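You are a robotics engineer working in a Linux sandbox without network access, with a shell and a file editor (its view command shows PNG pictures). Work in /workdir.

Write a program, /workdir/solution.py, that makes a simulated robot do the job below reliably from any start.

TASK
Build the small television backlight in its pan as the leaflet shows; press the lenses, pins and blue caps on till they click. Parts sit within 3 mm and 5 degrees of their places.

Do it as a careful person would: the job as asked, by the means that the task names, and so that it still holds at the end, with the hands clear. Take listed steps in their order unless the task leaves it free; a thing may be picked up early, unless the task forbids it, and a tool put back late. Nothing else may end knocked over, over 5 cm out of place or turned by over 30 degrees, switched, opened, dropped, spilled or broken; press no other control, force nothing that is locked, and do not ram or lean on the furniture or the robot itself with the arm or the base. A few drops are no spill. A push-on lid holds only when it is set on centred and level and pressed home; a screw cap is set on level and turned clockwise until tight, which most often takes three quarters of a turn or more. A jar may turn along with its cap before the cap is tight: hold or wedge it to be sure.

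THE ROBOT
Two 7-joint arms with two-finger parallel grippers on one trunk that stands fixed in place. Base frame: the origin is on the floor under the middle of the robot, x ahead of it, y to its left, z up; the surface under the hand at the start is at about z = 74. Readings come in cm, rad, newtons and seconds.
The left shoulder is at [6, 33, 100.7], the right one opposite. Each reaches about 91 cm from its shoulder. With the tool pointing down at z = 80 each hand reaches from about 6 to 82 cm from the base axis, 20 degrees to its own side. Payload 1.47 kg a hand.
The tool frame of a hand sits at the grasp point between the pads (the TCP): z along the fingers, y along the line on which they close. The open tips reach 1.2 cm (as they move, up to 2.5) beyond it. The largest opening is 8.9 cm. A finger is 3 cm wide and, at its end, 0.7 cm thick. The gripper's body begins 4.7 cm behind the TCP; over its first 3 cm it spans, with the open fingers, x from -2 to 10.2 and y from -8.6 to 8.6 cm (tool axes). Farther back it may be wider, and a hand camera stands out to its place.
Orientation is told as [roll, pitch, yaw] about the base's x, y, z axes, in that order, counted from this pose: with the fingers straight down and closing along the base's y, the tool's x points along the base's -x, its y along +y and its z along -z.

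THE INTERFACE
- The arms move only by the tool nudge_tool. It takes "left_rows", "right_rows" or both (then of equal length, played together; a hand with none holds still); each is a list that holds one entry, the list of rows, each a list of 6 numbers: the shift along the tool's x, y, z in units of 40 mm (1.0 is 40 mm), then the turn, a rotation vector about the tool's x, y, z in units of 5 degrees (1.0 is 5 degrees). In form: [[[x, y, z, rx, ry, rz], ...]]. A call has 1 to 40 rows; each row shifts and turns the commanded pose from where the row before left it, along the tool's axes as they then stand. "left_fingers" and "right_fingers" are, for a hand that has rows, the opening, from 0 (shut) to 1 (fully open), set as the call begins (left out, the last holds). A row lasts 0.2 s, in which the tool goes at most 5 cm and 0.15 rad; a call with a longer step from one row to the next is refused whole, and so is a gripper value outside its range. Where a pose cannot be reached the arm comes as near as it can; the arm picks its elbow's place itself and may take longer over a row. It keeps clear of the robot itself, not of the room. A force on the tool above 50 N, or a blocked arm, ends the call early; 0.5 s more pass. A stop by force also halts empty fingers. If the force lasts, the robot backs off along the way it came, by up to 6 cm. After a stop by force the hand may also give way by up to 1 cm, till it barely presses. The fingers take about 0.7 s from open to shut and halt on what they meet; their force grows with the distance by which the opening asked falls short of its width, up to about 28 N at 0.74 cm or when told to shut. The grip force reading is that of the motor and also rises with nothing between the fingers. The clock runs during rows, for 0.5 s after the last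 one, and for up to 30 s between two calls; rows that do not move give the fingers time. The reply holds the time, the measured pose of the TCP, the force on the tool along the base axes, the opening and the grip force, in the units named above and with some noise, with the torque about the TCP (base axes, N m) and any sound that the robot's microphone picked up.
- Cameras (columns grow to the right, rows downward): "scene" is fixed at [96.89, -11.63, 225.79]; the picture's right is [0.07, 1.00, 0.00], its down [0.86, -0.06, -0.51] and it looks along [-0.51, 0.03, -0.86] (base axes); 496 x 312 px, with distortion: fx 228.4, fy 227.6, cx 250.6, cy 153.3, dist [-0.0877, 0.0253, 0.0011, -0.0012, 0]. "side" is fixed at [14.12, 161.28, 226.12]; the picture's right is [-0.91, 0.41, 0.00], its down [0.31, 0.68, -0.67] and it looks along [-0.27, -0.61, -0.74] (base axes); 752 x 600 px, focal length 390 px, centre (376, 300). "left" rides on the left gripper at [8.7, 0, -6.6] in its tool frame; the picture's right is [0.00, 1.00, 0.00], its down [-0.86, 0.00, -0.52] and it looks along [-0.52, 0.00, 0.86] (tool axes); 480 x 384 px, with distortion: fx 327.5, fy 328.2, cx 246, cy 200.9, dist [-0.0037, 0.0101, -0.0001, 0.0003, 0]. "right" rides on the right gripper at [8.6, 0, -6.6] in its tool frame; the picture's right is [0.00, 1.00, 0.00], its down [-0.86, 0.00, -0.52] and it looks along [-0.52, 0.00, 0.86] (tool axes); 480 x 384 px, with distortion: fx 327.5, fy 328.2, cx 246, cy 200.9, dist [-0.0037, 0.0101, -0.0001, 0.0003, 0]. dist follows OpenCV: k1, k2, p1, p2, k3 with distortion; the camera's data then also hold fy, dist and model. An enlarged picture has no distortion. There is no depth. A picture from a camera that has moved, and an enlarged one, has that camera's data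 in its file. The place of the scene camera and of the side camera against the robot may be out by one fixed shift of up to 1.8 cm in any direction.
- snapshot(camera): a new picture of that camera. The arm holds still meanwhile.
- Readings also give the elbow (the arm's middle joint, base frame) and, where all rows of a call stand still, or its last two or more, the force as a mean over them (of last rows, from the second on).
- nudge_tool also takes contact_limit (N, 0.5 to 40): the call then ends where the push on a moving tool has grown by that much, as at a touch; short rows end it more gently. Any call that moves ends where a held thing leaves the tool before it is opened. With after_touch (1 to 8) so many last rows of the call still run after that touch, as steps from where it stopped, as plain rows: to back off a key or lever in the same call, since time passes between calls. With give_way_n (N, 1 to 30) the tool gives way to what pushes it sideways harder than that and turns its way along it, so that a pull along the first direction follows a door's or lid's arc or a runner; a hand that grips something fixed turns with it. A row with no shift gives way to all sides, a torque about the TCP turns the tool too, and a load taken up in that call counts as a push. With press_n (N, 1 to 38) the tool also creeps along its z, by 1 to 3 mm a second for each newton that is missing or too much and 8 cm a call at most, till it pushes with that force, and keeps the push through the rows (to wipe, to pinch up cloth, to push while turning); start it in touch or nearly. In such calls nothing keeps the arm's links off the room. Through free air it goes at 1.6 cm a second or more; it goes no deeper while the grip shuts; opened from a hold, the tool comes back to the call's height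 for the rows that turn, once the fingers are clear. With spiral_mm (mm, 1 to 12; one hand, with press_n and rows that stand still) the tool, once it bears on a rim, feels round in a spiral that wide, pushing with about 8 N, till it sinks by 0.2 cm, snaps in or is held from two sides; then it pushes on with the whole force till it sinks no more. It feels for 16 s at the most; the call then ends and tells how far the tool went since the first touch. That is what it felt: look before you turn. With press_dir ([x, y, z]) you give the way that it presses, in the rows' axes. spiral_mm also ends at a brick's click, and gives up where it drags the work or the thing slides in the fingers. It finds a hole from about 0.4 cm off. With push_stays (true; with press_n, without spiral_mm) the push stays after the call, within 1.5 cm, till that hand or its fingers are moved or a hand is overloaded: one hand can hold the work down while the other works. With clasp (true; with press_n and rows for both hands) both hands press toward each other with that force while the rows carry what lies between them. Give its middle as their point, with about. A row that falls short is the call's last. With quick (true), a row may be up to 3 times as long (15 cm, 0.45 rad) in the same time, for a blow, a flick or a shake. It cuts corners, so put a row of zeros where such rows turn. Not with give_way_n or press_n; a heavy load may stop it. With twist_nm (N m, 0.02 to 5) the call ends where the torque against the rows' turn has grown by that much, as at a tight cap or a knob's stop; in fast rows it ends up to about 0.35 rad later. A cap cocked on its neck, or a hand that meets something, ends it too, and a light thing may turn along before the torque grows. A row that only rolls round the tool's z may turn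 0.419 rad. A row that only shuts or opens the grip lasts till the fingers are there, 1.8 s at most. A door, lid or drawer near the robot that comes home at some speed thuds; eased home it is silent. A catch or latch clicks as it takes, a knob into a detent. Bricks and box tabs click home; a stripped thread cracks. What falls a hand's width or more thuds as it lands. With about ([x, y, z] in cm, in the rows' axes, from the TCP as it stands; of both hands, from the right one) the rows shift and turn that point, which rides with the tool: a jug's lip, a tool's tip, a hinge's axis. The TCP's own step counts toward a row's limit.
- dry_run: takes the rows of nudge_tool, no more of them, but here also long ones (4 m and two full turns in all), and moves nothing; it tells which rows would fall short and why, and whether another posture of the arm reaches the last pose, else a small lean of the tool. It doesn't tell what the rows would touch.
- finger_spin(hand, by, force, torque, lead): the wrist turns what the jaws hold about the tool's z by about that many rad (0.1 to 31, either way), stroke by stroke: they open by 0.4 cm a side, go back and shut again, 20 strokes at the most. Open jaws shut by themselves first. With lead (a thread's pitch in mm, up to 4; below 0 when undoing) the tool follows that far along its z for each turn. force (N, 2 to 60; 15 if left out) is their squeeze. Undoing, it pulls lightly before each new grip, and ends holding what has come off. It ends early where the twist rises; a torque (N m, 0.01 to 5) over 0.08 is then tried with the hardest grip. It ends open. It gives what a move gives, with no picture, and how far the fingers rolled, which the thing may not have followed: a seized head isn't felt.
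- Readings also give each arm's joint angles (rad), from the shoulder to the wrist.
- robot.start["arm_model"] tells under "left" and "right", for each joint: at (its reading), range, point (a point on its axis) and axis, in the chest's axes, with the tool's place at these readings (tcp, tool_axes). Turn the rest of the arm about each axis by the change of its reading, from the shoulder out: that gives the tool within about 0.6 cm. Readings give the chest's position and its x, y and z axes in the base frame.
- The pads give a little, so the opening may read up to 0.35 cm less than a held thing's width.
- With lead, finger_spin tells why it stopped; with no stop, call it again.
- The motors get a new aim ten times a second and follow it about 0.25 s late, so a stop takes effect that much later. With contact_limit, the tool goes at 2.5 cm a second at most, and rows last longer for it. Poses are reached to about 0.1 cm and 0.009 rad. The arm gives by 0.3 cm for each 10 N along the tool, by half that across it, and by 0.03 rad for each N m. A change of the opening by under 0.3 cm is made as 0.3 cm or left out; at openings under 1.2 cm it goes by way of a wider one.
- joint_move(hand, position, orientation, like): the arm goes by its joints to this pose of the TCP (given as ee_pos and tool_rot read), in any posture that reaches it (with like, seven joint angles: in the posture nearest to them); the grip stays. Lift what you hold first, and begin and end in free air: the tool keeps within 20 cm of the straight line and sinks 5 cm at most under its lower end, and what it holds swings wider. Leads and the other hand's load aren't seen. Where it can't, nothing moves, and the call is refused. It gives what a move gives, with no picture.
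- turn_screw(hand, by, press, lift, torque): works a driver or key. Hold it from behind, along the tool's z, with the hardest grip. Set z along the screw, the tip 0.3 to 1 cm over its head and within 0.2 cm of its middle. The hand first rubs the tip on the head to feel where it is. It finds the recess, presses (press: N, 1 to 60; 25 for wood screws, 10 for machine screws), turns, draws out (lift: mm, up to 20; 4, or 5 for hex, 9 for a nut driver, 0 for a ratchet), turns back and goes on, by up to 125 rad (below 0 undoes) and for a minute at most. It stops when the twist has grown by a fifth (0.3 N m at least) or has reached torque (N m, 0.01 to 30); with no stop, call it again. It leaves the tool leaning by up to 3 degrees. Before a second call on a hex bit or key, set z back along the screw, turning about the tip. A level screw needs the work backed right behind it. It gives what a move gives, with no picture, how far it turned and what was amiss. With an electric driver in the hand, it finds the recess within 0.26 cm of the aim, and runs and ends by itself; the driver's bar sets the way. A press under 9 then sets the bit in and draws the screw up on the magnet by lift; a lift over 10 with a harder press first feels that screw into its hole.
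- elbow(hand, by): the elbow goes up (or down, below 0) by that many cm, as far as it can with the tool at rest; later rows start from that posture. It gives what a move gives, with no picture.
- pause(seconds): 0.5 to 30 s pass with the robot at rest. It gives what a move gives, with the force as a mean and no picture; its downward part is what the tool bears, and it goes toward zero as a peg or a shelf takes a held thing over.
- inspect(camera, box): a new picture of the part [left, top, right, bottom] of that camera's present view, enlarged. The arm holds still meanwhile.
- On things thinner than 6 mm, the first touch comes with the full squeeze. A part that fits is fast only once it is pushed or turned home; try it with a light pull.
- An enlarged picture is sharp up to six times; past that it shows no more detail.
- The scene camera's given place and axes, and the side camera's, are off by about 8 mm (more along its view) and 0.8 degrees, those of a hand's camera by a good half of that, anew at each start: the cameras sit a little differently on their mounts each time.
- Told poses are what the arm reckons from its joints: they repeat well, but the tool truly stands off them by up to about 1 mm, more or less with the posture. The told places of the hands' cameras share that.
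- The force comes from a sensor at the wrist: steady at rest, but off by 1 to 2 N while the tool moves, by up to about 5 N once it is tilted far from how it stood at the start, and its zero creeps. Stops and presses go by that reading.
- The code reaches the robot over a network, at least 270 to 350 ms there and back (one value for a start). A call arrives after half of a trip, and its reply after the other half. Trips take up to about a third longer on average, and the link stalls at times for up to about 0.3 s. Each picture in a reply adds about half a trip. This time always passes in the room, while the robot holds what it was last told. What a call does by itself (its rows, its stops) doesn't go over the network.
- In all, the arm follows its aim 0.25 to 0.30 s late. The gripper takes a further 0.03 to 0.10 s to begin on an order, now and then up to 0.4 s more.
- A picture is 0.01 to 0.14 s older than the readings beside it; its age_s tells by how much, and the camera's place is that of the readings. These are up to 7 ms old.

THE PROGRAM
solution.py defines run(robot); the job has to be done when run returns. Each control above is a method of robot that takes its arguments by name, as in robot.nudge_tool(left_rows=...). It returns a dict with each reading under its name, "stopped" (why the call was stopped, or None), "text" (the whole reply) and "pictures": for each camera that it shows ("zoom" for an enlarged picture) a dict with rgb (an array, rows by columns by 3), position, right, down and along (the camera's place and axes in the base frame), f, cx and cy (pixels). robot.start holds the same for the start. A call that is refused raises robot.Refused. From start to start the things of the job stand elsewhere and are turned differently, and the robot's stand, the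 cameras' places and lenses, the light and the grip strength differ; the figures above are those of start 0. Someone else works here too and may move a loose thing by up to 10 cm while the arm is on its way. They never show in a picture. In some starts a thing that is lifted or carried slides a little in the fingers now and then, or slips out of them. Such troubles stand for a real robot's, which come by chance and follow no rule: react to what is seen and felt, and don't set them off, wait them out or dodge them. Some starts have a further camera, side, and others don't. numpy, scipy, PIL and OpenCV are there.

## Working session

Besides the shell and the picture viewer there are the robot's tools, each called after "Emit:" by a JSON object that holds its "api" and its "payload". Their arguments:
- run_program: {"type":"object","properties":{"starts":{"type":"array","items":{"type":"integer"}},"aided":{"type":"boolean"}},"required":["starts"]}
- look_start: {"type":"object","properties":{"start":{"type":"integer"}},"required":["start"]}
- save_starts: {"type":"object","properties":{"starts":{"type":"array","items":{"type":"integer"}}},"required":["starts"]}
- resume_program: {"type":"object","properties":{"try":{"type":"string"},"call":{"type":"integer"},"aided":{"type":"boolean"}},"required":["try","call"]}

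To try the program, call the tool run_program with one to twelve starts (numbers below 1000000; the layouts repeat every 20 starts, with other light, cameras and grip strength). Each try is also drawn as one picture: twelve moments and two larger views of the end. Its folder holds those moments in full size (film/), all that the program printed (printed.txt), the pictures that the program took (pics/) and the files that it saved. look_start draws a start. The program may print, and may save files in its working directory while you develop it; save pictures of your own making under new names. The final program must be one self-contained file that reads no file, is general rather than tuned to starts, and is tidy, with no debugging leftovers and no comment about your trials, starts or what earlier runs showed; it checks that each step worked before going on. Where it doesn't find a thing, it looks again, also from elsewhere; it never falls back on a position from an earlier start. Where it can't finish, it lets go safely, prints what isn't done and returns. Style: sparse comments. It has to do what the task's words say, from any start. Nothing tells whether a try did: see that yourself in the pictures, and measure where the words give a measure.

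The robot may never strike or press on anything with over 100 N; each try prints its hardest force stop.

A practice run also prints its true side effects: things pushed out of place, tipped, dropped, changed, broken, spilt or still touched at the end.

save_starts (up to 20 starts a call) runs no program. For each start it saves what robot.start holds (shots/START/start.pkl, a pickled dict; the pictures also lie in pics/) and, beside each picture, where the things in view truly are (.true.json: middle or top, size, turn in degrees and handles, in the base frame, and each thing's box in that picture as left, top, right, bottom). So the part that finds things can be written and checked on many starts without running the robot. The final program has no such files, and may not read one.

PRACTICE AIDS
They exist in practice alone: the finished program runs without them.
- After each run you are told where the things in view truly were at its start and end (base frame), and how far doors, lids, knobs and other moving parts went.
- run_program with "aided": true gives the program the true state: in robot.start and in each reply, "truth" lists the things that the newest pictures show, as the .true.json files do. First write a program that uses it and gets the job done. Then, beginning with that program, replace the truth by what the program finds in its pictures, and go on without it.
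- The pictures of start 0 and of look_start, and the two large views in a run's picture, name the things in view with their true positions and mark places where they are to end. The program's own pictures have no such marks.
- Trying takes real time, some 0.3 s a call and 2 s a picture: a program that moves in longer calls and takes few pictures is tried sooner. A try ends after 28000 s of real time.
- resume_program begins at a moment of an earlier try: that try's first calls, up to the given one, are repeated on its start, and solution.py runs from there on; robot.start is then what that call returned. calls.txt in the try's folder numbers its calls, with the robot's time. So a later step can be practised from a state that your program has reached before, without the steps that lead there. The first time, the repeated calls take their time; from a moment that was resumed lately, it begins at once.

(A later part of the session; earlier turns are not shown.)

```bash
cd /workdir && cat src/34_grasps.py
```

```text
class Grasp:
    """A way to hold a thing: the tool's pose in the thing's axes, the opening on it and the opening before.

    The fingers may stop short by give; those of a thin grasp bear on the ground as they close."""

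    def __init__(self, cost, pose, width, spare=0.7, give=0.0, use="fit", thin=False):
        self.cost, self.pose, self.width, self.wide = cost, pose, width, width + spare
        self.give, self.use, self.thin = give, use, thin


def pinch(rot, grip, avoid, edge=0, margin=0.1):
    """The pose of the fingertips whose pads best cover grip and keep off avoid; edge moves them to one side."""
    middle = grip.mean(0)
    grip, avoid = (grip - middle) @ rot, (avoid - middle) @ rot
    x = np.arange(-3.0, 3.0, 0.04)[:, None]
    tip = np.where(np.abs(avoid[:, 0] - x) < 1.5 + margin, avoid[:, 2] - margin, 9.0).min(1)
    tip = np.minimum(tip, grip[:, 2].max() + 0.7)
    depth = np.minimum(1.5 - np.abs(grip[:, 0] - x), tip[:, None] - grip[:, 2])
    cover = np.clip(depth, -0.05, 0.4).mean(1)
    k = np.argmax(cover - (0.5 if edge else 0.002) * np.abs(x[:, 0] - edge))
    return Pose(middle + rot @ vec(x[k, 0], 0, tip[k]), rot), cover[k]


def behind_tips(pose, width):
    return pose.shifted(-tip_at(width) * pose.axis)


def by_corner(point, rot, tilt, width):
    """The tool pose that has the lowest corner of the fingertips at the point."""
    return Pose(point - rot @ vec(-1.5 * np.sign(tilt), 0, tip_at(width)), rot)


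def strip_grasps():
    """Askew, the fingers only hold a strip that has air under it."""
    for end, tilt, skew, u in itertools.product((0, 180), (29, 22, 15, 37, 45, 54, -15, -28), (0, -13, 13, -26, 26),
                                                np.arange(-4.2, 4.9, 1.0)):
        pose = by_corner(rot_z(end) @ vec(u, 0, -0.55 if skew else -0.2), aim(end + skew, tilt), tilt, 1.8)
        cost = abs(tilt - 29) / 14 + abs(skew) / 6 + ((u + 2.2) / 2.0) ** 2 * (1 if u < -2 else 0.5)
        width = 1.8 / np.cos(np.radians(skew)) + 1.5 * np.sin(np.radians(abs(skew)))
        for spare in (0.9, 0.45):
            yield Grasp(cost + 0.6 / spare, pose, 1.8, width - 1.8 + spare, 0.1 if skew else 0.33, thin=not skew)


def frame_grasps():
    """The best ones have a corner hole right under the camera."""
    places = [(u, -6.6, 0) for u in (0, -2.5, 2.5, -4.5, 4.5, -7, 7)] + [(10.6, v, 90) for v in (0, -2.5, 2.5)]
    for half, (u, v, way), end, tilt, roll in itertools.product((0, 180), places, (0, 180), (0, 12, 25, 38), (0, -12, 12)):
        pose = by_corner(vec(u, v, 0.2), aim(way + end, tilt, roll), tilt, 1.6)
        pose = pose.shifted(-1.3 * np.sign(tilt) * flat(pose.R[:, 0]))
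        ahead = (6.6 if way else 10.6) - (v if way else u) * (-1 if end else 1)
        cost = tilt / 25 + abs(roll) / 3 + way / 30 + min(abs(ahead - 6.1) / 1.5, 3)
        yield Grasp(cost, lying(0, 0, 0, half) @ pose, 1.6, 1.2, 0.1)


def diffuser_grasps():
    tab = np.array([(u, 0, 0.1) for u in np.arange(11.7, 13.3, 0.2)])
    avoid = np.array([(11.5, 0, z) for z in np.arange(-2, 0.3, 0.1)] + [(u, 0, -1.2) for u in np.arange(8, 18, 0.1)])
    for half, end, tilt, roll in itertools.product((0, 180), (0, 180), (0, 15, 30, 42), (0, -10, 10, -20, 20)):
        pose = pinch(aim(end, tilt, roll), tab, avoid)[0]
        yield Grasp(tilt / 25 + abs(roll) / 3 + end / 360, lying(0, 0, 0, half) @ behind_tips(pose, 2.4), 2.4, 1.2)
    for half, end, tilt, skew in itertools.product((0, 180), (0, 180), (30, 45), (-30, -15, 15, 30)):
        pose = by_corner(vec(12.6, 0, -0.5), aim(end + skew, tilt), tilt, 2.4)
        yield Grasp(abs(skew) / 5, lying(0, 0, 0, half) @ pose, 2.4, 1.6, use="shift")
    for half in (0, 180):
        yield Grasp(8, lying(0, 0, 0, half) @ by_corner(vec(11.6, 0, -0.2), aim(0, 8), 8, 2.4), 2.4, 1.2, 0.33, thin=True)


def reflector_grasps():
    places = [(u, -5.85, 0) for u in (0, -2, 2, -4, 4, -6, 6)] + [(9.85, v, 90) for v in (0, -2, 2)]
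    for half, (u, v, way), end, tilt in itertools.product((0, 180), places, (0, 180), (0, 15, 30, 42)):
        wall = Pose((u, v, 1.78), rot_z(way) @ rot_x(26))
        pose = wall @ by_corner(vec(0, 0, -0.7 - tilt / 60), aim(end, tilt), tilt, 0.5)
        yield Grasp(tilt / 12 + (np.hypot(u, v) - 5.85) / 3, lying(0, 0, 0, half) @ pose, 0.1, 1.3)


# For each round kind: the stretches (from, to, radius) by which it can be gripped, the best first, and the
# height that the pads must stay above when it goes in, and by how much they may stop short.
WAISTS = {LENS: ([(0.1, 0.58, 0.88)], 0.02, 0.38), CAP: ([(0.15, 1.05, 0.65)], 0.15, 0.6),
          PIN: ([(0.4, 1.05, 0.42), (0.02, 0.11, 0.7), (-0.35, -0.1, 0.2)], 0.13, 0.25)}
# The leans at which it rests, each with the leans from which it settles there.
RESTS = {LENS: [(0, 0, 45), (90, 80, 97), (180, 140, 180)], CAP: [(0, 0, 33), (90, 60, 122), (180, 147, 180)],
         PIN: [(38.5, 32, 46), (106, 62, 150), (180, 151, 180)]}
STROKES = {LENS: 74, CAP: 66, PIN: 66}


def ground_line(kind, rot, down):
    """Points along the plane on which the turned part would stand if this way were down."""
    reach = np.max(kind.solid[::7] @ rot.T @ down)
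    return reach * down + np.outer(np.arange(-5, 5, 0.05), np.cross(EY, down))


@functools.lru_cache(None)
def round_pinch(kind, lean, tilt, skew, waist, use, edge):
    """A tool pose in the axes of a part that leans toward the camera's side, and how well the pads cover it."""
    low, high, radius = WAISTS[kind][0][waist]
    rot, tool = rot_z(skew) @ rot_y(lean), aim(0, tilt)
    points = kind.solid[np.hypot(kind.solid[:, 0], kind.solid[:, 1]) > radius + 0.1] @ rot.T
    avoid = [points[np.abs(points[:, 1]) > radius - 0.05], ground_line(kind, rot, -UP)]
    if use == "fit":
        avoid.append(rot @ (WAISTS[kind][1] * UP) + np.outer(np.arange(-5, 5, 0.05), rot[:, 0]))
    elif use == "turn":
        avoid.append(ground_line(kind, rot, rot_y(STROKES[kind] - tilt) @ -UP))
    pose, cover = pinch(tool, np.outer(np.linspace(low, high, 7), rot[:, 2]), np.vstack(avoid), edge)
    return Pose(rot=rot.T) @ behind_tips(pose, 2 * radius), cover


def round_grasps(kind, pose):
    lean = round(angle(pose.axis, UP))
    level = min(lean, 180 - lean) < 12
    lean = 180 * (lean > 90) if level else lean
    turns = [(az, 1) for az in range(0, 360, 12)] if level else [(heading(pose.axis), 1), (heading(pose.axis), -1)]
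    for (az, side), tilt, skew, waist in itertools.product(turns, (25, 15, 32, 39, 46, 54, 7, 0, -10), (0,) if level else (0, -15, 15, -30, 30),
                                                           range(len(WAISTS[kind][0]))):
        stance = rot_z(az) @ rot_y(lean) @ rot_z(90 - 90 * side)
        use, cost = "shift", abs(tilt - 25) / 25
        if waist == 0 and not skew and -8 <= tilt + side * lean <= 50:
            best = 15 if kind is LENS else 25
            use, cost = "fit", abs(tilt - best) / 40 + abs(tilt + side * lean - best) / 25
        elif side > 0 and abs(skew) < 20 and (waist == 0 or lean > 150):
            ends = [rest for rest, _, high in RESTS[kind] if lean - (STROKES[kind] - tilt) <= high and rest < lean - 25]
            use, cost = ("turn", abs(tilt) / 25) if ends else (use, cost)
        for edge in (0, -1.1, 1.1):
            tool, cover = round_pinch(kind, side * lean, tilt, skew, waist, use, edge)
            ways = [(1.0, 0), (0.5, 0)] + [(1.0, -14), (1.0, 14)] * (use == "shift" and not edge)
            for spare, roll in ways if cover > 0.08 else ():
                rolled = tool @ Pose((0, 0, 2.5), rot_x(roll)) @ Pose((0, 0, -2.5))
                yield Grasp(cost + 6 * (0.4 - cover) + abs(skew) / 8 + abs(roll) / 5 + waist + 0.7 / spare + abs(edge),
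                            Pose(rot=pose.R.T @ stance) @ rolled, 2 * WAISTS[kind][0][waist][2], spare + abs(skew) / 25,
                            WAISTS[kind][2], use)


@functools.lru_cache(None)
def fixed_grasps(kind):
    return list({STRIP: strip_grasps, FRAME: frame_grasps, DIFFUSER: diffuser_grasps, REFLECTOR: reflector_grasps}[kind]())


def stack(poses):
    return np.array([p.p for p in poses]), np.array([p.R for p in poses])


# For each kind: its seats in the pan, how far above its seat it first meets anything, how far above it may
# be let go, and how far the fingers open to let go.
SEATS = {STRIP: ([lying(u, 0, BED, 90) for u in BEDS], 0.6, 0.15, 0.8),
         LENS: ([lying(u, v, BED + 0.16) for u, v in LEDS], 0.2, 0.1, 0.8),
         REFLECTOR: ([lying(0, 0, BED + 0.16)], 1.9, 1.8, 0.9),
         PIN: ([lying(u, v, SOCKET + 0.01) for u, v in SOCKETS], 0.55, 0.1, 0.8),
         DIFFUSER: ([lying(0, 0, RIM)], POST_TOP - RIM, 0.1, 0.8),
         FRAME: ([lying(0, 0, RIM + 0.2)], POST_TOP - RIM - 0.2, 0.2, 0.8),
         CAP: ([lying(u, v, RIM + 1.1) for u, v in POSTS], POST_TOP - RIM - 1.1, 0.1, 0.8)}


def plan_seat(arm, heights, pan, kind, hold, width, seats):
    """The easiest (cost, seat, turn about it) for a part that sits at hold in the tool's axes, or None."""
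    turns = range(0, 360, 12) if kind.round else (0, 180)
    options = [(seat, yaw) for seat in seats for yaw in turns]
    back = hold.inv()
    p, rot = stack([pan @ seat @ lying(0, 0, 0, yaw) for seat, yaw in options])
    p, rot = p + rot @ back.p, rot @ back.R
    costs = arm.strain(p, rot) + np.where((rot[:, 2, 2] < -0.55) & (rot[:, 2, 0] > -0.5), 0, np.inf)
    if kind is LENS:
        costs += 1.5 * (np.abs(rot[:, :, 1] @ pan.R[:, 0]) > 0.88)
    for k in np.argsort(costs)[:40]:
        if np.isfinite(costs[k]):
            gap = arm.clearance(heights, Pose(p[k], rot[k]), width, width + SEATS[kind][3])
            if gap > -SEATS[kind][2]:
                return costs[k] - 2 * min(gap, 0), *options[k]
    return None


def lookout(arm, target):
    """The tool pose over the load's seat from which the camera sees past the load."""
    kind = arm.load.kind
    tool = target.shifted((SEATS[kind][1] + 2.2) * UP) @ arm.hold.inv()
    ahead, aside = unit(flat(tool.R[:, 0])), unit(flat(tool.R[:, 1]))
    if kind is STRIP:
        spin = 18 * np.sign(wrap(arm.bearing(tool.p) - heading(ahead)))
        return lying(*target.p, spin) @ Pose(-target.p) @ tool
    if kind is FRAME:
        return tool.shifted(2.0 * aside * np.sign(aside @ (arm.shoulder - tool.p)))
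    return tool.shifted((8.0 if kind is DIFFUSER and arm.hold.p[0] > 3 else -2.0) * ahead)


def ways_out(heights, thing):
    """How much of a strip lies under other things, and the level shifts that free it, the shortest first."""
    under = thing.pose(slab(5.1, 0.9, 0.0)[::11])
    covered = heights.at(under) > under[:, 2] + 0.65
    own, ways = Heights(np.zeros_like(heights.z), [thing]) if covered.any() else None, []
    for way in range(0, 360, 15) if covered.any() else ():
        shifts = np.outer(np.arange(0.3, 7.0, 0.3), rot_z(thing.pose.yaw + way) @ EX)
        trail = under + shifts[:, None]
        rise = heights.at(trail) - under[:, 2]
        blocked = np.maximum.accumulate(np.mean((rise > 0.3) & (own.close[cells(trail)] == 0), axis=1) > 0.004)
        free = np.flatnonzero(~blocked[2:] & np.all(rise[:-2] < 0.65, axis=1))
        ways += list(shifts[free[:1] + 2])
    return covered.mean(), sorted(ways, key=norm)


def plan_pick(arms, heights, thing, pan, seats, present=None):
    """The easiest (cost, arm, grasp) for the thing, or None; present is an (arm, tool pose) to keep near to.

    Without seats the thing is only to be moved."""
    kind = thing.kind
    grasps = list(round_grasps(kind, thing.pose)) if kind.round else fixed_grasps(kind)
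    covered, ways = ways_out(heights, thing) if kind is STRIP else (0.0, [])
    if not grasps or covered > (0.45 if ways else 0.03):
        return None
    p, rot = stack([g.pose for g in grasps])
    p, rot = thing.pose(p), thing.pose.R @ rot
    detour = {"fit": 0.0, "turn": 8.0, "shift": 16.0} if seats else {"fit": 0.0, "turn": 0.0, "shift": 2.0}
    own = np.array([g.cost + detour[g.use] for g in grasps])
    own[(rot[:, 2, 2] > -0.55) | (rot[:, 2, 0] < -0.4)] = np.inf
    unlike = lambda tool: np.linalg.norm(p - tool.p, axis=1) + 3 * np.linalg.norm(rot - tool.R, axis=(1, 2))
    for tool in thing.missed:
        own += 5 * np.exp(-unlike(tool) / 2.5)
    best, onward = None, {}
    for arm in arms:
        costs = own + arm.strain(p, rot)
        if present:
            costs += 0.3 * np.minimum(unlike(present[1]), 4) if arm is present[0] else 1.5
        for k in np.argsort(costs)[:4000]:
            if costs[k] >= (best[0] if best else np.inf):
                break
            grasp, tool = grasps[k], Pose(p[k], rot[k])
            gap = arm.clearance(heights, tool, grasp.width, grasp.wide)
            if gap < -grasp.give:
                continue
            cost = costs[k] - 6 * min(gap, 0) - 40 * min(gap + 0.22, 0)
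            if grasp.use == "fit" and seats:
                key = (arm.side, *np.round(rot[k, 2], 2)) if kind.round else (arm.side, *np.round(grasp.pose.p, 2))
                if key not in onward:
                    onward[key] = plan_seat(arm, heights, pan, kind, grasp.pose.inv(), grasp.width, seats)
                cost += onward[key][0] if onward[key] else detour["shift"]
            if not best or cost < best[0]:
                best = cost, arm, grasp
    return best


def plan_rest(arm, helper, bench, spared):
    """The tool pose at which to set the load down, well away from the spared things and handy for the helper."""
    kind, hold, heights = arm.load.kind, arm.hold, bench.heights(arm.load)
    small = kind.round or kind is STRIP
    taken = (heights.z > bench.table + 0.01) | swell((Heights(bench.level, spared).z > bench.table).astype(np.uint8), 2.5 if small else 0.5)
    top = bench.top if small else swell(bench.top, 2.0)
    room = cv2.distanceTransform(top & (1 - taken), cv2.DIST_L2, 5) * CELL
    spots = grid(1.5, 0.0).reshape(-1, 3)
    spots = spots[(room[cells(spots)] > 2.0) & (np.linalg.norm(spots - flat(helper.shoulder), axis=1) < 76)]
    _, tilt, roll = attitude(arm.origin.R if kind.round else hold.R.T)
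    stances = [(0.0, tilt, roll)]
    if arm.grasp.use == "turn":
        lean = lambda t: angle(aim(0, t) @ hold.axis, UP)
        stances = [(0.1 * abs(lean(t) - rest), t, 0) for t in range(30, STROKES[kind] + 5, 2) for rest, low, high in RESTS[kind]
                   if low <= lean(t) <= high and rest < lean(tilt) - 25] + [(20.0, tilt, roll)]
    rots = [(cost, aim(az, t, r)) for cost, t, r in stances for az in range(0, 360, 15)]
    away = np.degrees(np.arctan2(*(spots - helper.shoulder)[:, 1::-1].T))
    far = np.linalg.norm(spots - flat(helper.shoulder), axis=1)
    handy = 0.3 * np.maximum(np.abs(far - 56) - 7, 0) + 0.02 * np.linalg.norm(spots - flat(arm.goal.p), axis=1)
    p, rot, costs = [], [], []
    for cost, r in rots:
        part = Pose(r @ hold.p, r @ hold.R)
        points = part(kind.solid[::len(kind.solid) // (40 if kind.round else 300) + 1]) - flat(part(kind.middle))
        least = room[cells(spots[:, None] + points)].min(1)
        own = cost + handy + np.where(least > 0.4, 0.8 * np.maximum(3.5 - least, 0) ** 2, np.inf)
        if kind.round and 20 < angle(part.axis, UP) < 160:
            own += 0.06 * np.maximum(np.abs(wrap(heading(part.axis) - away)) - 80, 0)
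        p.append(spots - flat(part(kind.middle)) + (bench.table - part(kind.underside)[:, 2].min()) * UP)
        rot.append(np.broadcast_to(r, (len(spots), 3, 3)))
        costs.append(own)
    p, rot, costs = np.vstack(p), np.vstack(rot), np.concatenate(costs)
    costs += arm.strain(p, rot)
    for k in np.argsort(costs)[:3000]:
        if np.isfinite(costs[k]) and arm.clearance(heights, Pose(p[k], rot[k]), arm.width, arm.width + 1.2) > (-0.35 if kind.round else -0.7):
            return Pose(p[k], rot[k])
    return arm.origin


def sweep(middle, shift, spin):
    """The steps of a shift along the bench with a spin about the middle."""
    count = int(norm(shift) / 0.4 + abs(spin) / 4)
    return [lying(*(middle + t * shift), t * spin) @ Pose(-middle) for t in np.arange(1, count + 1) / count]


def plan_slide(arms, heights, thing, steps, spin):
    """An (arm, tool pose, opening) with which the fingertips can take the thing through the steps, or None."""
    pose, middle, width = thing.pose, thing.middle, 7.6 if spin else 0.0
    if thing.kind is STRIP:
        points = [pose((u, 0, 0.16)) for u in ((0,) if spin else (0, -1.2, 1.2, -4, 4))]
    else:
        points = [vec(*middle[:2], pose(thing.kind.underside)[:, 2].max() - 0.3 * (thing.kind is PIN))]
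    turns = (-90, 90) if spin else (0, -35, 35, -70, 70, -100, 100)
    for point, tilt, turned, arm in itertools.product(points, (20, 12, 32, -12, 39, 46), turns, arms):
        tool = by_corner(point, aim(turned + (pose.yaw if spin else arm.bearing(middle)), tilt), tilt, width)
        way = [tool] + [step @ tool for step in steps[::-3]]
        if arm.strain(*stack(way)).max() < 2 and all(arm.clearance(heights, p, width, width) > 0.05 for p in way):
            return arm, tool, width
    return None


def plan_drag(arms, bench, thing, seats):
    """The drag (cost, steps, arm, tool pose, opening) to where the thing is the easiest to take, or None."""
    kind, pose, heights, top = thing.kind, thing.pose, bench.heights(thing), bench.top
    if kind is STRIP:
        under = pose(slab(4.9, 0.7, 0.0)[::23])
        moves = [(d, 0) for d in (2.5, 4, 7, 11, 16)] + [(d, spin) for d in (2, 4, 7) for spin in (-25, 25, -40, 40, -60, 60)]
    else:
        under, moves = pose(kind.middle + 0.8 * (kind.underside - kind.middle)), [(1.2, 0), (2.4, 0), (4, 0)]
    efforts = sorted((0.4 * distance + 4 / distance + abs(spin) / 12, distance, spin) for distance, spin in moves)
    best = None
    for (effort, distance, spin), way in itertools.product(efforts, range(0, 360, 30)):
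        if best and effort + 2 > best[0] or distance * abs(np.sin(np.radians(way))) > 7.1:
            continue
        steps = sweep(thing.middle, rot_z(pose.yaw + way) @ EX * distance, spin)
        trail = np.array([step(under) for step in steps])
        ground = heights.at(trail)
        ceiling = np.minimum(np.minimum.accumulate(ground), under[:, 2] + 0.1) + 0.12
        base, there = ground[-1].max(), steps[-1] @ pose
        if np.all(ground[1:] < ceiling[1:]) and top[cells(trail)].all() and np.mean(ground[-1] > base - 0.15) > 0.8:
            there = resting(kind, there.R, there(kind.middle), base) if kind.round else lying(*there.p[:2], base, there.yaw)
            plan = plan_pick(arms, heights, Thing(kind, there), bench.pan.pose, seats)
            cost = effort + (plan[0] if plan else 60)
            slide = (not best or cost < best[0]) and plan_slide(arms, heights, thing, steps, spin)
            best = (cost, steps, *slide) if slide else best
    return best
```

```bash
cd /workdir && cat src/40_moves.py src/42_measure.py
```

```text
SWEEPS = [[(76, 30), (50, 30), (50, 6), (76, 6), (76, -12), (50, -12), (50, -34), (76, -34), (76, -56), (50, -56)],
          [(82, 42), (62, 42), (44, 42), (44, 18), (63, 18), (84, 18), (83, -3), (63, -3), (44, -3), (44, -24),
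           (63, -24), (84, -24), (84, -45), (63, -45), (44, -45), (55, -66), (76, -66)]]


class Crew:
    """The two arms over the bench: getting about and looking."""

    def __init__(self, robot):
        self.robot = robot
        self.arms = [Arm(robot, "left"), Arm(robot, "right")]
        self.bench = Bench(74.0)
        self.busy = None

    def nearest(self, point):
        return min(self.arms, key=lambda arm: norm(flat(point - arm.shoulder)))

    def rest_pose(self, arm):
        return Pose((55, 58 * arm.sign, self.bench.table + 21), aim(20 * arm.sign, 15))

    def park(self):
        arm, self.busy = self.busy, None
        if arm and not self.cross(arm, self.rest_pose(arm)):
            self.untangle(arm)

    def untangle(self, arm):
        """Brings the joints back to the middle of their range, by way of a pose with the upper arm upright."""
        rest = self.rest_pose(arm)
        self.cross(arm, rest.shifted(vec(-6, -3 * arm.sign, 1)), margin=4.0)
        arm.rise(max(0.0, self.bench.table + 18 - arm.goal.p[2]), 2.0)
        try:
            arm.unwind(rest)
        except self.robot.Refused:
            print(f"the {arm.side} arm keeps its posture")

    def cross(self, arm, goal, width=None, margin=1.6):
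        """Takes the hand and its load up, across and down, clear of everything; returns whether it got there."""
        heights = self.bench.heights(arm.load)
        wide = max(arm.width, width or 0)
        near, far = hand_points(round(wide, 1), round(wide, 1))
        gaps = []
        for pose in [arm.goal] + arm.path(arm.goal, goal, 2.0):
            gaps += [heights.gap(pose(near[::3]), True), heights.gap(pose(far), True)]
            if arm.load:
                gaps.append(heights.gap((pose @ arm.hold)(arm.load.kind.underside), True))
        lift = max(0.0, margin - min(gaps)) * UP
        start = arm.goal.shifted(lift)
        if wide > arm.width + 3 and gaps[0] < 4:
            arm.move(start.shifted(2 * UP), step=2.0)
        rise = arm.path(arm.goal, start, 1.5) + [start] if start.p[2] > arm.goal.p[2] + 0.2 else []
        arm.play(rise + arm.path(start, goal.shifted(lift), 3.0 if arm.load else 4.5), width=width)
        arm.check_load()
        if norm(flat(arm.at.p - goal.p)) > 1.5 or norm(rotvec_of(arm.at.R @ goal.R.T)) > 0.15:
            return False
        if norm(arm.goal.p - goal.p) > 0.01:
            arm.move(goal, step=1.5)
            arm.check_load()
        return arm.is_at(goal)

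    def travel(self, arm, goal, width=None):
        if self.busy is not arm:
            self.park()
        self.busy = arm
        if goal.p[2] < self.bench.table + 15 and (abs(arm.joints[2]) > 1.9 or abs(arm.joints[4]) > 2.4) and not arm.load:
            print("      untangle", arm.joints)  # DEV
            self.untangle(arm)
        if not self.cross(arm, goal, width):
            print("      fell short", arm.at.p - goal.p, arm.joints)  # DEV
            self.untangle(arm)
            if not self.cross(arm, goal, width, 2.5):
                raise Setback("the arm can't get there")

    def overview(self, places, distance=32):
        """A view from above of each place."""
        views = {arm: [] for arm in self.arms}
        for x, y in places:
            point = vec(x, y, self.bench.table)
            arm = self.nearest(point)
            tries = [arm.facing(point, az, tilt, distance) for az, tilt in ((0, 31), (arm.bearing(point), 38), (arm.bearing(point), 50))]
            pose = next((p for p, cost in zip(tries, arm.strain(*stack(tries))) if cost < 1.5), tries[-1])
            if self.busy is not arm:
                self.park()
            self.busy = arm
            if not self.cross(arm, pose, OPEN) and norm(arm.at.p - pose.p) > 5:
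                self.untangle(arm)
                self.cross(arm, pose, OPEN)
            views[arm].append(arm.picture())
        for arm, own in views.items():
            if own and not arm.calibrated:
                arm.calibrate(own)
        return [view for own in views.values() for view in own]

    def survey(self):
        for arm in self.arms:
            arm.unwind(Pose((44, 47 * arm.sign, self.bench.table + 24), aim(0, 25)))
        bench, views = self.bench, []
        for sweep in SWEEPS:
            views += self.overview(sweep)
            for kind in COUNTS:
                if kind is LENS:
                    bench.chart(views)
                bench.find(views, kind)
            if not any(bench.missing(kind) for kind in (PAN, STRIP, REFLECTOR, DIFFUSER, FRAME)):
                break
        bench.chart(views)

    def search(self, kind, about=None):
        """Looks for parts of this kind, first about a point and then all over the bench; returns whether any turned up."""
        bench, views, known = self.bench, [], len(self.bench.all(kind))
        nearby = [] if about is None else [[(np.clip(about[0] + dx, 44, 84), about[1] + dy) for dx, dy in ((-4, 5), (5, 0), (-4, -5))]]
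        for sweep in nearby + SWEEPS:
            fresh = self.overview(sweep, 32 if len(sweep) > 3 or not kind.round else 25)
            views = fresh if len(views) < 5 else views + fresh
            bench.find(views, kind, True, about)
            print("   search", kind.name, [(t.pose.p.round(1), round(t.pose.score, 2)) for t in bench.all(kind)[known:]])  # DEV
            if len(bench.all(kind)) > known:
                bench.chart(fresh)
                return True
        return False
def has_hole(views, pose):
    """Whether the end of a cap that shows best is its open one, and which end that is (0 or 1)."""
    ends = [(view, end) for view in views for end in (0, 1)]
    view, end = max(ends, key=lambda e: (2 * e[1] - 1) * pose.axis @ unit(e[0].pose.p - pose.p))
    inner, outer = [tint([view], pose(ring(0, 0, 1.19 * end, r)[:, :3]), vec(0.2, 0.4, 0.4)) for r in (0.17, 0.48)]
    return np.nanmedian(outer) - np.nanmean(inner) > 0.15, end


def remeasure(thing, heights, doubt=0.0):
    """The thing's pose in its close views, or None if it isn't where it was; doubt lets a poorer match pass."""
    kind, views, pose = thing.kind, thing.views, thing.pose
    if kind.round:
        return remeasure_round(views, kind, pose, heights, doubt)
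    if kind is STRIP:
        return remeasure_strip(views, pose, heights)
    found = fit(views, kind.shape, pose, (0.5, 0.5, 0.1, 0.5, 0.5, 2), (1.0, 0.4, 0.15, 0.1))
    print("      large", round(found.score, 2), found.p, angle(found.axis, UP))  # DEV
    found = levelled(views, kind, kind.shape, found, heights)
    return found if found.score > 0.45 else None


def bearing_height(heights, kind, pose):
    """The height of what a round part rests on."""
    points = pose(exposed(kind, pose.R).solid[::9])
    levels = np.percentile(heights.at(points), (25, 50, 75), method="nearest")
    return float(min(levels, key=lambda z: abs(z - points[:, 2].min())))


def remeasure_round(views, kind, pose, heights, doubt):
    middle = pose(exposed(kind, pose.R).middle)
    for view in views:
        view.hidden |= heights.shade(view, middle[2] + 0.45)
    shown = lambda view: np.mean(view.holds(view.project(pose(kind.solid[::9]))))
    views = [view for view in sorted(views[::-1], key=lambda v: -round(shown(v), 1)) if shown(view) > 0.4] or views
    found = None
    for shift in np.vstack([np.zeros(3), ring(0, 0, 0, 0.7, n=6)[:, :3]]):
        if found is None or found.score < 0.62:
            other = fit_round(views, kind, middle + shift, bearing_height(heights, kind, pose.shifted(shift)), pose)
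            found = other if found is None or other.score > found.score else found
    lean = min(RESTS[kind], key=lambda rest: abs(rest[0] - angle(found.axis, UP)))[0]
    rested = resting(kind, rot_z(heading(found.axis)) @ rot_y(lean), found(kind.middle), bearing_height(heights, kind, found))
    rested = fit(views, exposed(kind, rested.R).shape, rested, (0.1, 0.1, 0.03, 0, 0, 5), (0.2, 0.1), 120)
    rested.score = likeness(views, kind, rested)
    print("      round", round(found.score, 2), round(angle(found.axis, UP)), round(rested.score, 2), found(kind.middle), rested(kind.middle))  # DEV
    found = rested if rested.score > found.score - 0.04 else found
    if found.score < (0.56 if kind is LENS else 0.48) - doubt:
        return None
    if kind is CAP:
        hole, end = has_hole(views, found)
        if hole == bool(end):
            return found @ Pose(1.19 * UP, rot_x(180))
    return found


def remeasure_strip(views, pose, heights):
    for view in views:
        view.hidden |= heights.shade(view, pose(STRIP.hull)[:, 2].max() + 0.2)
    starts = [pose] + [Pose(pose.p + dz * UP, aim_strip(pose) @ rot_x(roll)) for dz in (-0.6, 0, 0.6) for roll in (-25, 0, 25)]
    starts += [pose @ Pose(u * EX) for u in (-1.2, 1.2)]
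    fits = [fit(views, STRIP_ON_ANY_GROUND, start, (0.3, 0.3, 0.3, 7, 7, 2), (0.6, 0.3, 0.15, 0.08), 300) for start in starts]
    found = max(fits, key=lambda f: f.score + 0.1 * lit(views, f))
    print("      strip", round(found.score, 2), lit(views, found), found.p, angle(found.axis, UP))  # DEV
    found = levelled(views, STRIP, STRIP_ON_ANY_GROUND, found, heights)
    return found if found.score > (0.72, 0.5, 0.35)[lit(views, found)] else None


def levelled(views, kind, shape, pose, heights):
    """The pose lying level on what is under it, if that suits the views about as well."""
    bases = set(np.percentile(heights.at(pose(kind.underside)), (20, 60, 94), method="nearest"))
    fits = [fit(views, shape, lying(*pose.p[:2], z, pose.yaw), (0.2, 0.2, 0, 0, 0, 1), (0.5, 0.2, 0.08), 300)
            for z in bases if abs(z - pose.p[2]) < 0.7]
    best = max(fits, key=lambda f: f.score, default=pose)
    print("      level", round(best.score, 2), best.p)  # DEV
    if best.score > pose.score - 0.08:
        return best
    if angle(pose.axis, UP) < 4 and abs(best.p[2] - pose.p[2]) < 0.25:
        pose.p[2], pose.R = best.p[2], rot_z(pose.yaw)
    return pose


def aim_strip(pose):
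    """The strip's axes without its roll about its length."""
    along = pose.R[:, 0]
    return rot_z(heading(along)) @ rot_y(angle(along, UP) - 90)


def landmarks(bench):
    """The edges by which the pan is placed, as far as it is built."""
    fitted = lambda kind: [t for t in bench.all(kind) if t.seat is not None]
    if fitted(FRAME):
        return Shape(moved(FRAME.shape.rows, fitted(FRAME)[0].seat))
    if fitted(DIFFUSER):
        return Shape(moved(DIFFUSER.shape.rows, fitted(DIFFUSER)[0].seat))
    if fitted(REFLECTOR):
        return Shape(loop(oblong(11.27, 7.27), RIM), *[ring(u, v, SOCKET, 0.21, -1, 16) for u, v in SOCKETS])
    covered = [t.seat.p[0] for t in fitted(STRIP)]
    return Shape(RIM_EDGES, BED_EDGES[[all(abs(u - c) > 1.2 for c in covered) for u in BED_EDGES[:, 0]]])


def moved(rows, pose):
    return np.c_[pose(rows[:, :3]), rows[:, 3:6] @ pose.R.T, rows[:, 6], rows[:, 7:] @ pose.R.T]


def shroud(view, kind, pose):
    """Leaves out of the view what the part hides."""
    bars = [((-11.4, v - 0.8), (11.4, v + 0.8)) for v in (-6.6, 6.6)] + [((u - 0.8, -7.4), (u + 0.8, 7.4)) for u in (-10.6, 10.6)]
    plates = [((-11.1, -7.1), (11.1, 7.1)), ((-13.3, -1.2), (13.3, 1.2))]
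    low, high = kind.hull.min(0), kind.hull.max(0)
    for a, b in {FRAME: bars, DIFFUSER: plates}.get(kind, [(low[:2], high[:2])]):
        points = pose(box_points(vec(*a, low[2]), vec(*b, high[2]), 1.0))
        ahead = points[(points - view.pose.p) @ view.pose.axis > 1.0]
        if len(ahead):
            view.cover(ahead)


def measure_hold(view, kind, hold):
    """How the part sits in the hand: as it was taken, unless another pose suits the view clearly better."""
    wide = {LENS: (0.3, 0.04, 0.05, 0, 0, 0), STRIP: (0.4, 0.15, 0.4, 4, 8, 3)}.get(kind, (0.3, 0.04, 0.3, 1, 10, 1) if kind.round else (0.4, 0.3, 0.3, 3, 3, 2))
    held = STRIP_ON_ANY_GROUND if kind is STRIP else kind.shape
    if kind in (LENS, CAP):
        held = Shape(held.edges((view.tool @ hold).inv()(view.pose.p)))
    loose = fit([view], held, hold, wide, (0.7, 0.35, 0.15, 0.07), axes=view.tool)
    level = Pose(view.tool.p)
    start = level.inv() @ view.tool @ hold
    firm = fit([view], held, start, (0.1, 0.1, 0, 0, 0, 0 if kind.round else 1), (0.3, 0.15, 0.07), axes=level)
    print("      hold firm %.2f" % firm.score, firm.p - start.p, round(wrap(firm.yaw - start.yaw), 2), "loose %.2f" % loose.score, view.tool.R @ (loose.p - hold.p), np.degrees(rotvec_of(loose.R @ hold.R.T)))  # DEV
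    return loose if loose.score > firm.score + 0.09 else view.tool.inv() @ level @ firm


def measure_pan(views, bench, turning=1.0):
    leeway = (0.3, 0.3, 0.05, 0.1 * turning, 0.1 * turning, turning)
    return fit(views, landmarks(bench), bench.pan.pose, leeway, (0.9, 0.4, 0.2, 0.1))


def measure_seat(view, bench, kind, seat):
    """The seat as placed by what lies right at it."""
    if kind is LENS:
        strip = min((t.seat for t in bench.all(STRIP)), key=lambda s: norm(s.p - (bench.pan.pose.inv() @ seat).p))
        marks = moved(STRIP.shape.rows, seat.inv() @ bench.pan.pose @ strip)
        marks = np.vstack([marks[np.abs(marks[:, 1]) < 3], ring(0, 0, 0.1, 0.245, 0, 30)])
    elif kind is PIN:
        marks = ring(0, 0, 0, 0.21, -1, 24)
    else:
        return seat
    found = fit([view], Shape(marks), seat, (0.08, 0.08, 0, 0, 0, 0), (0.25, 0.1))
    print("      seat %.2f" % found.score, found.p - seat.p)  # DEV
    return found if found.score > 0.4 else seat
```

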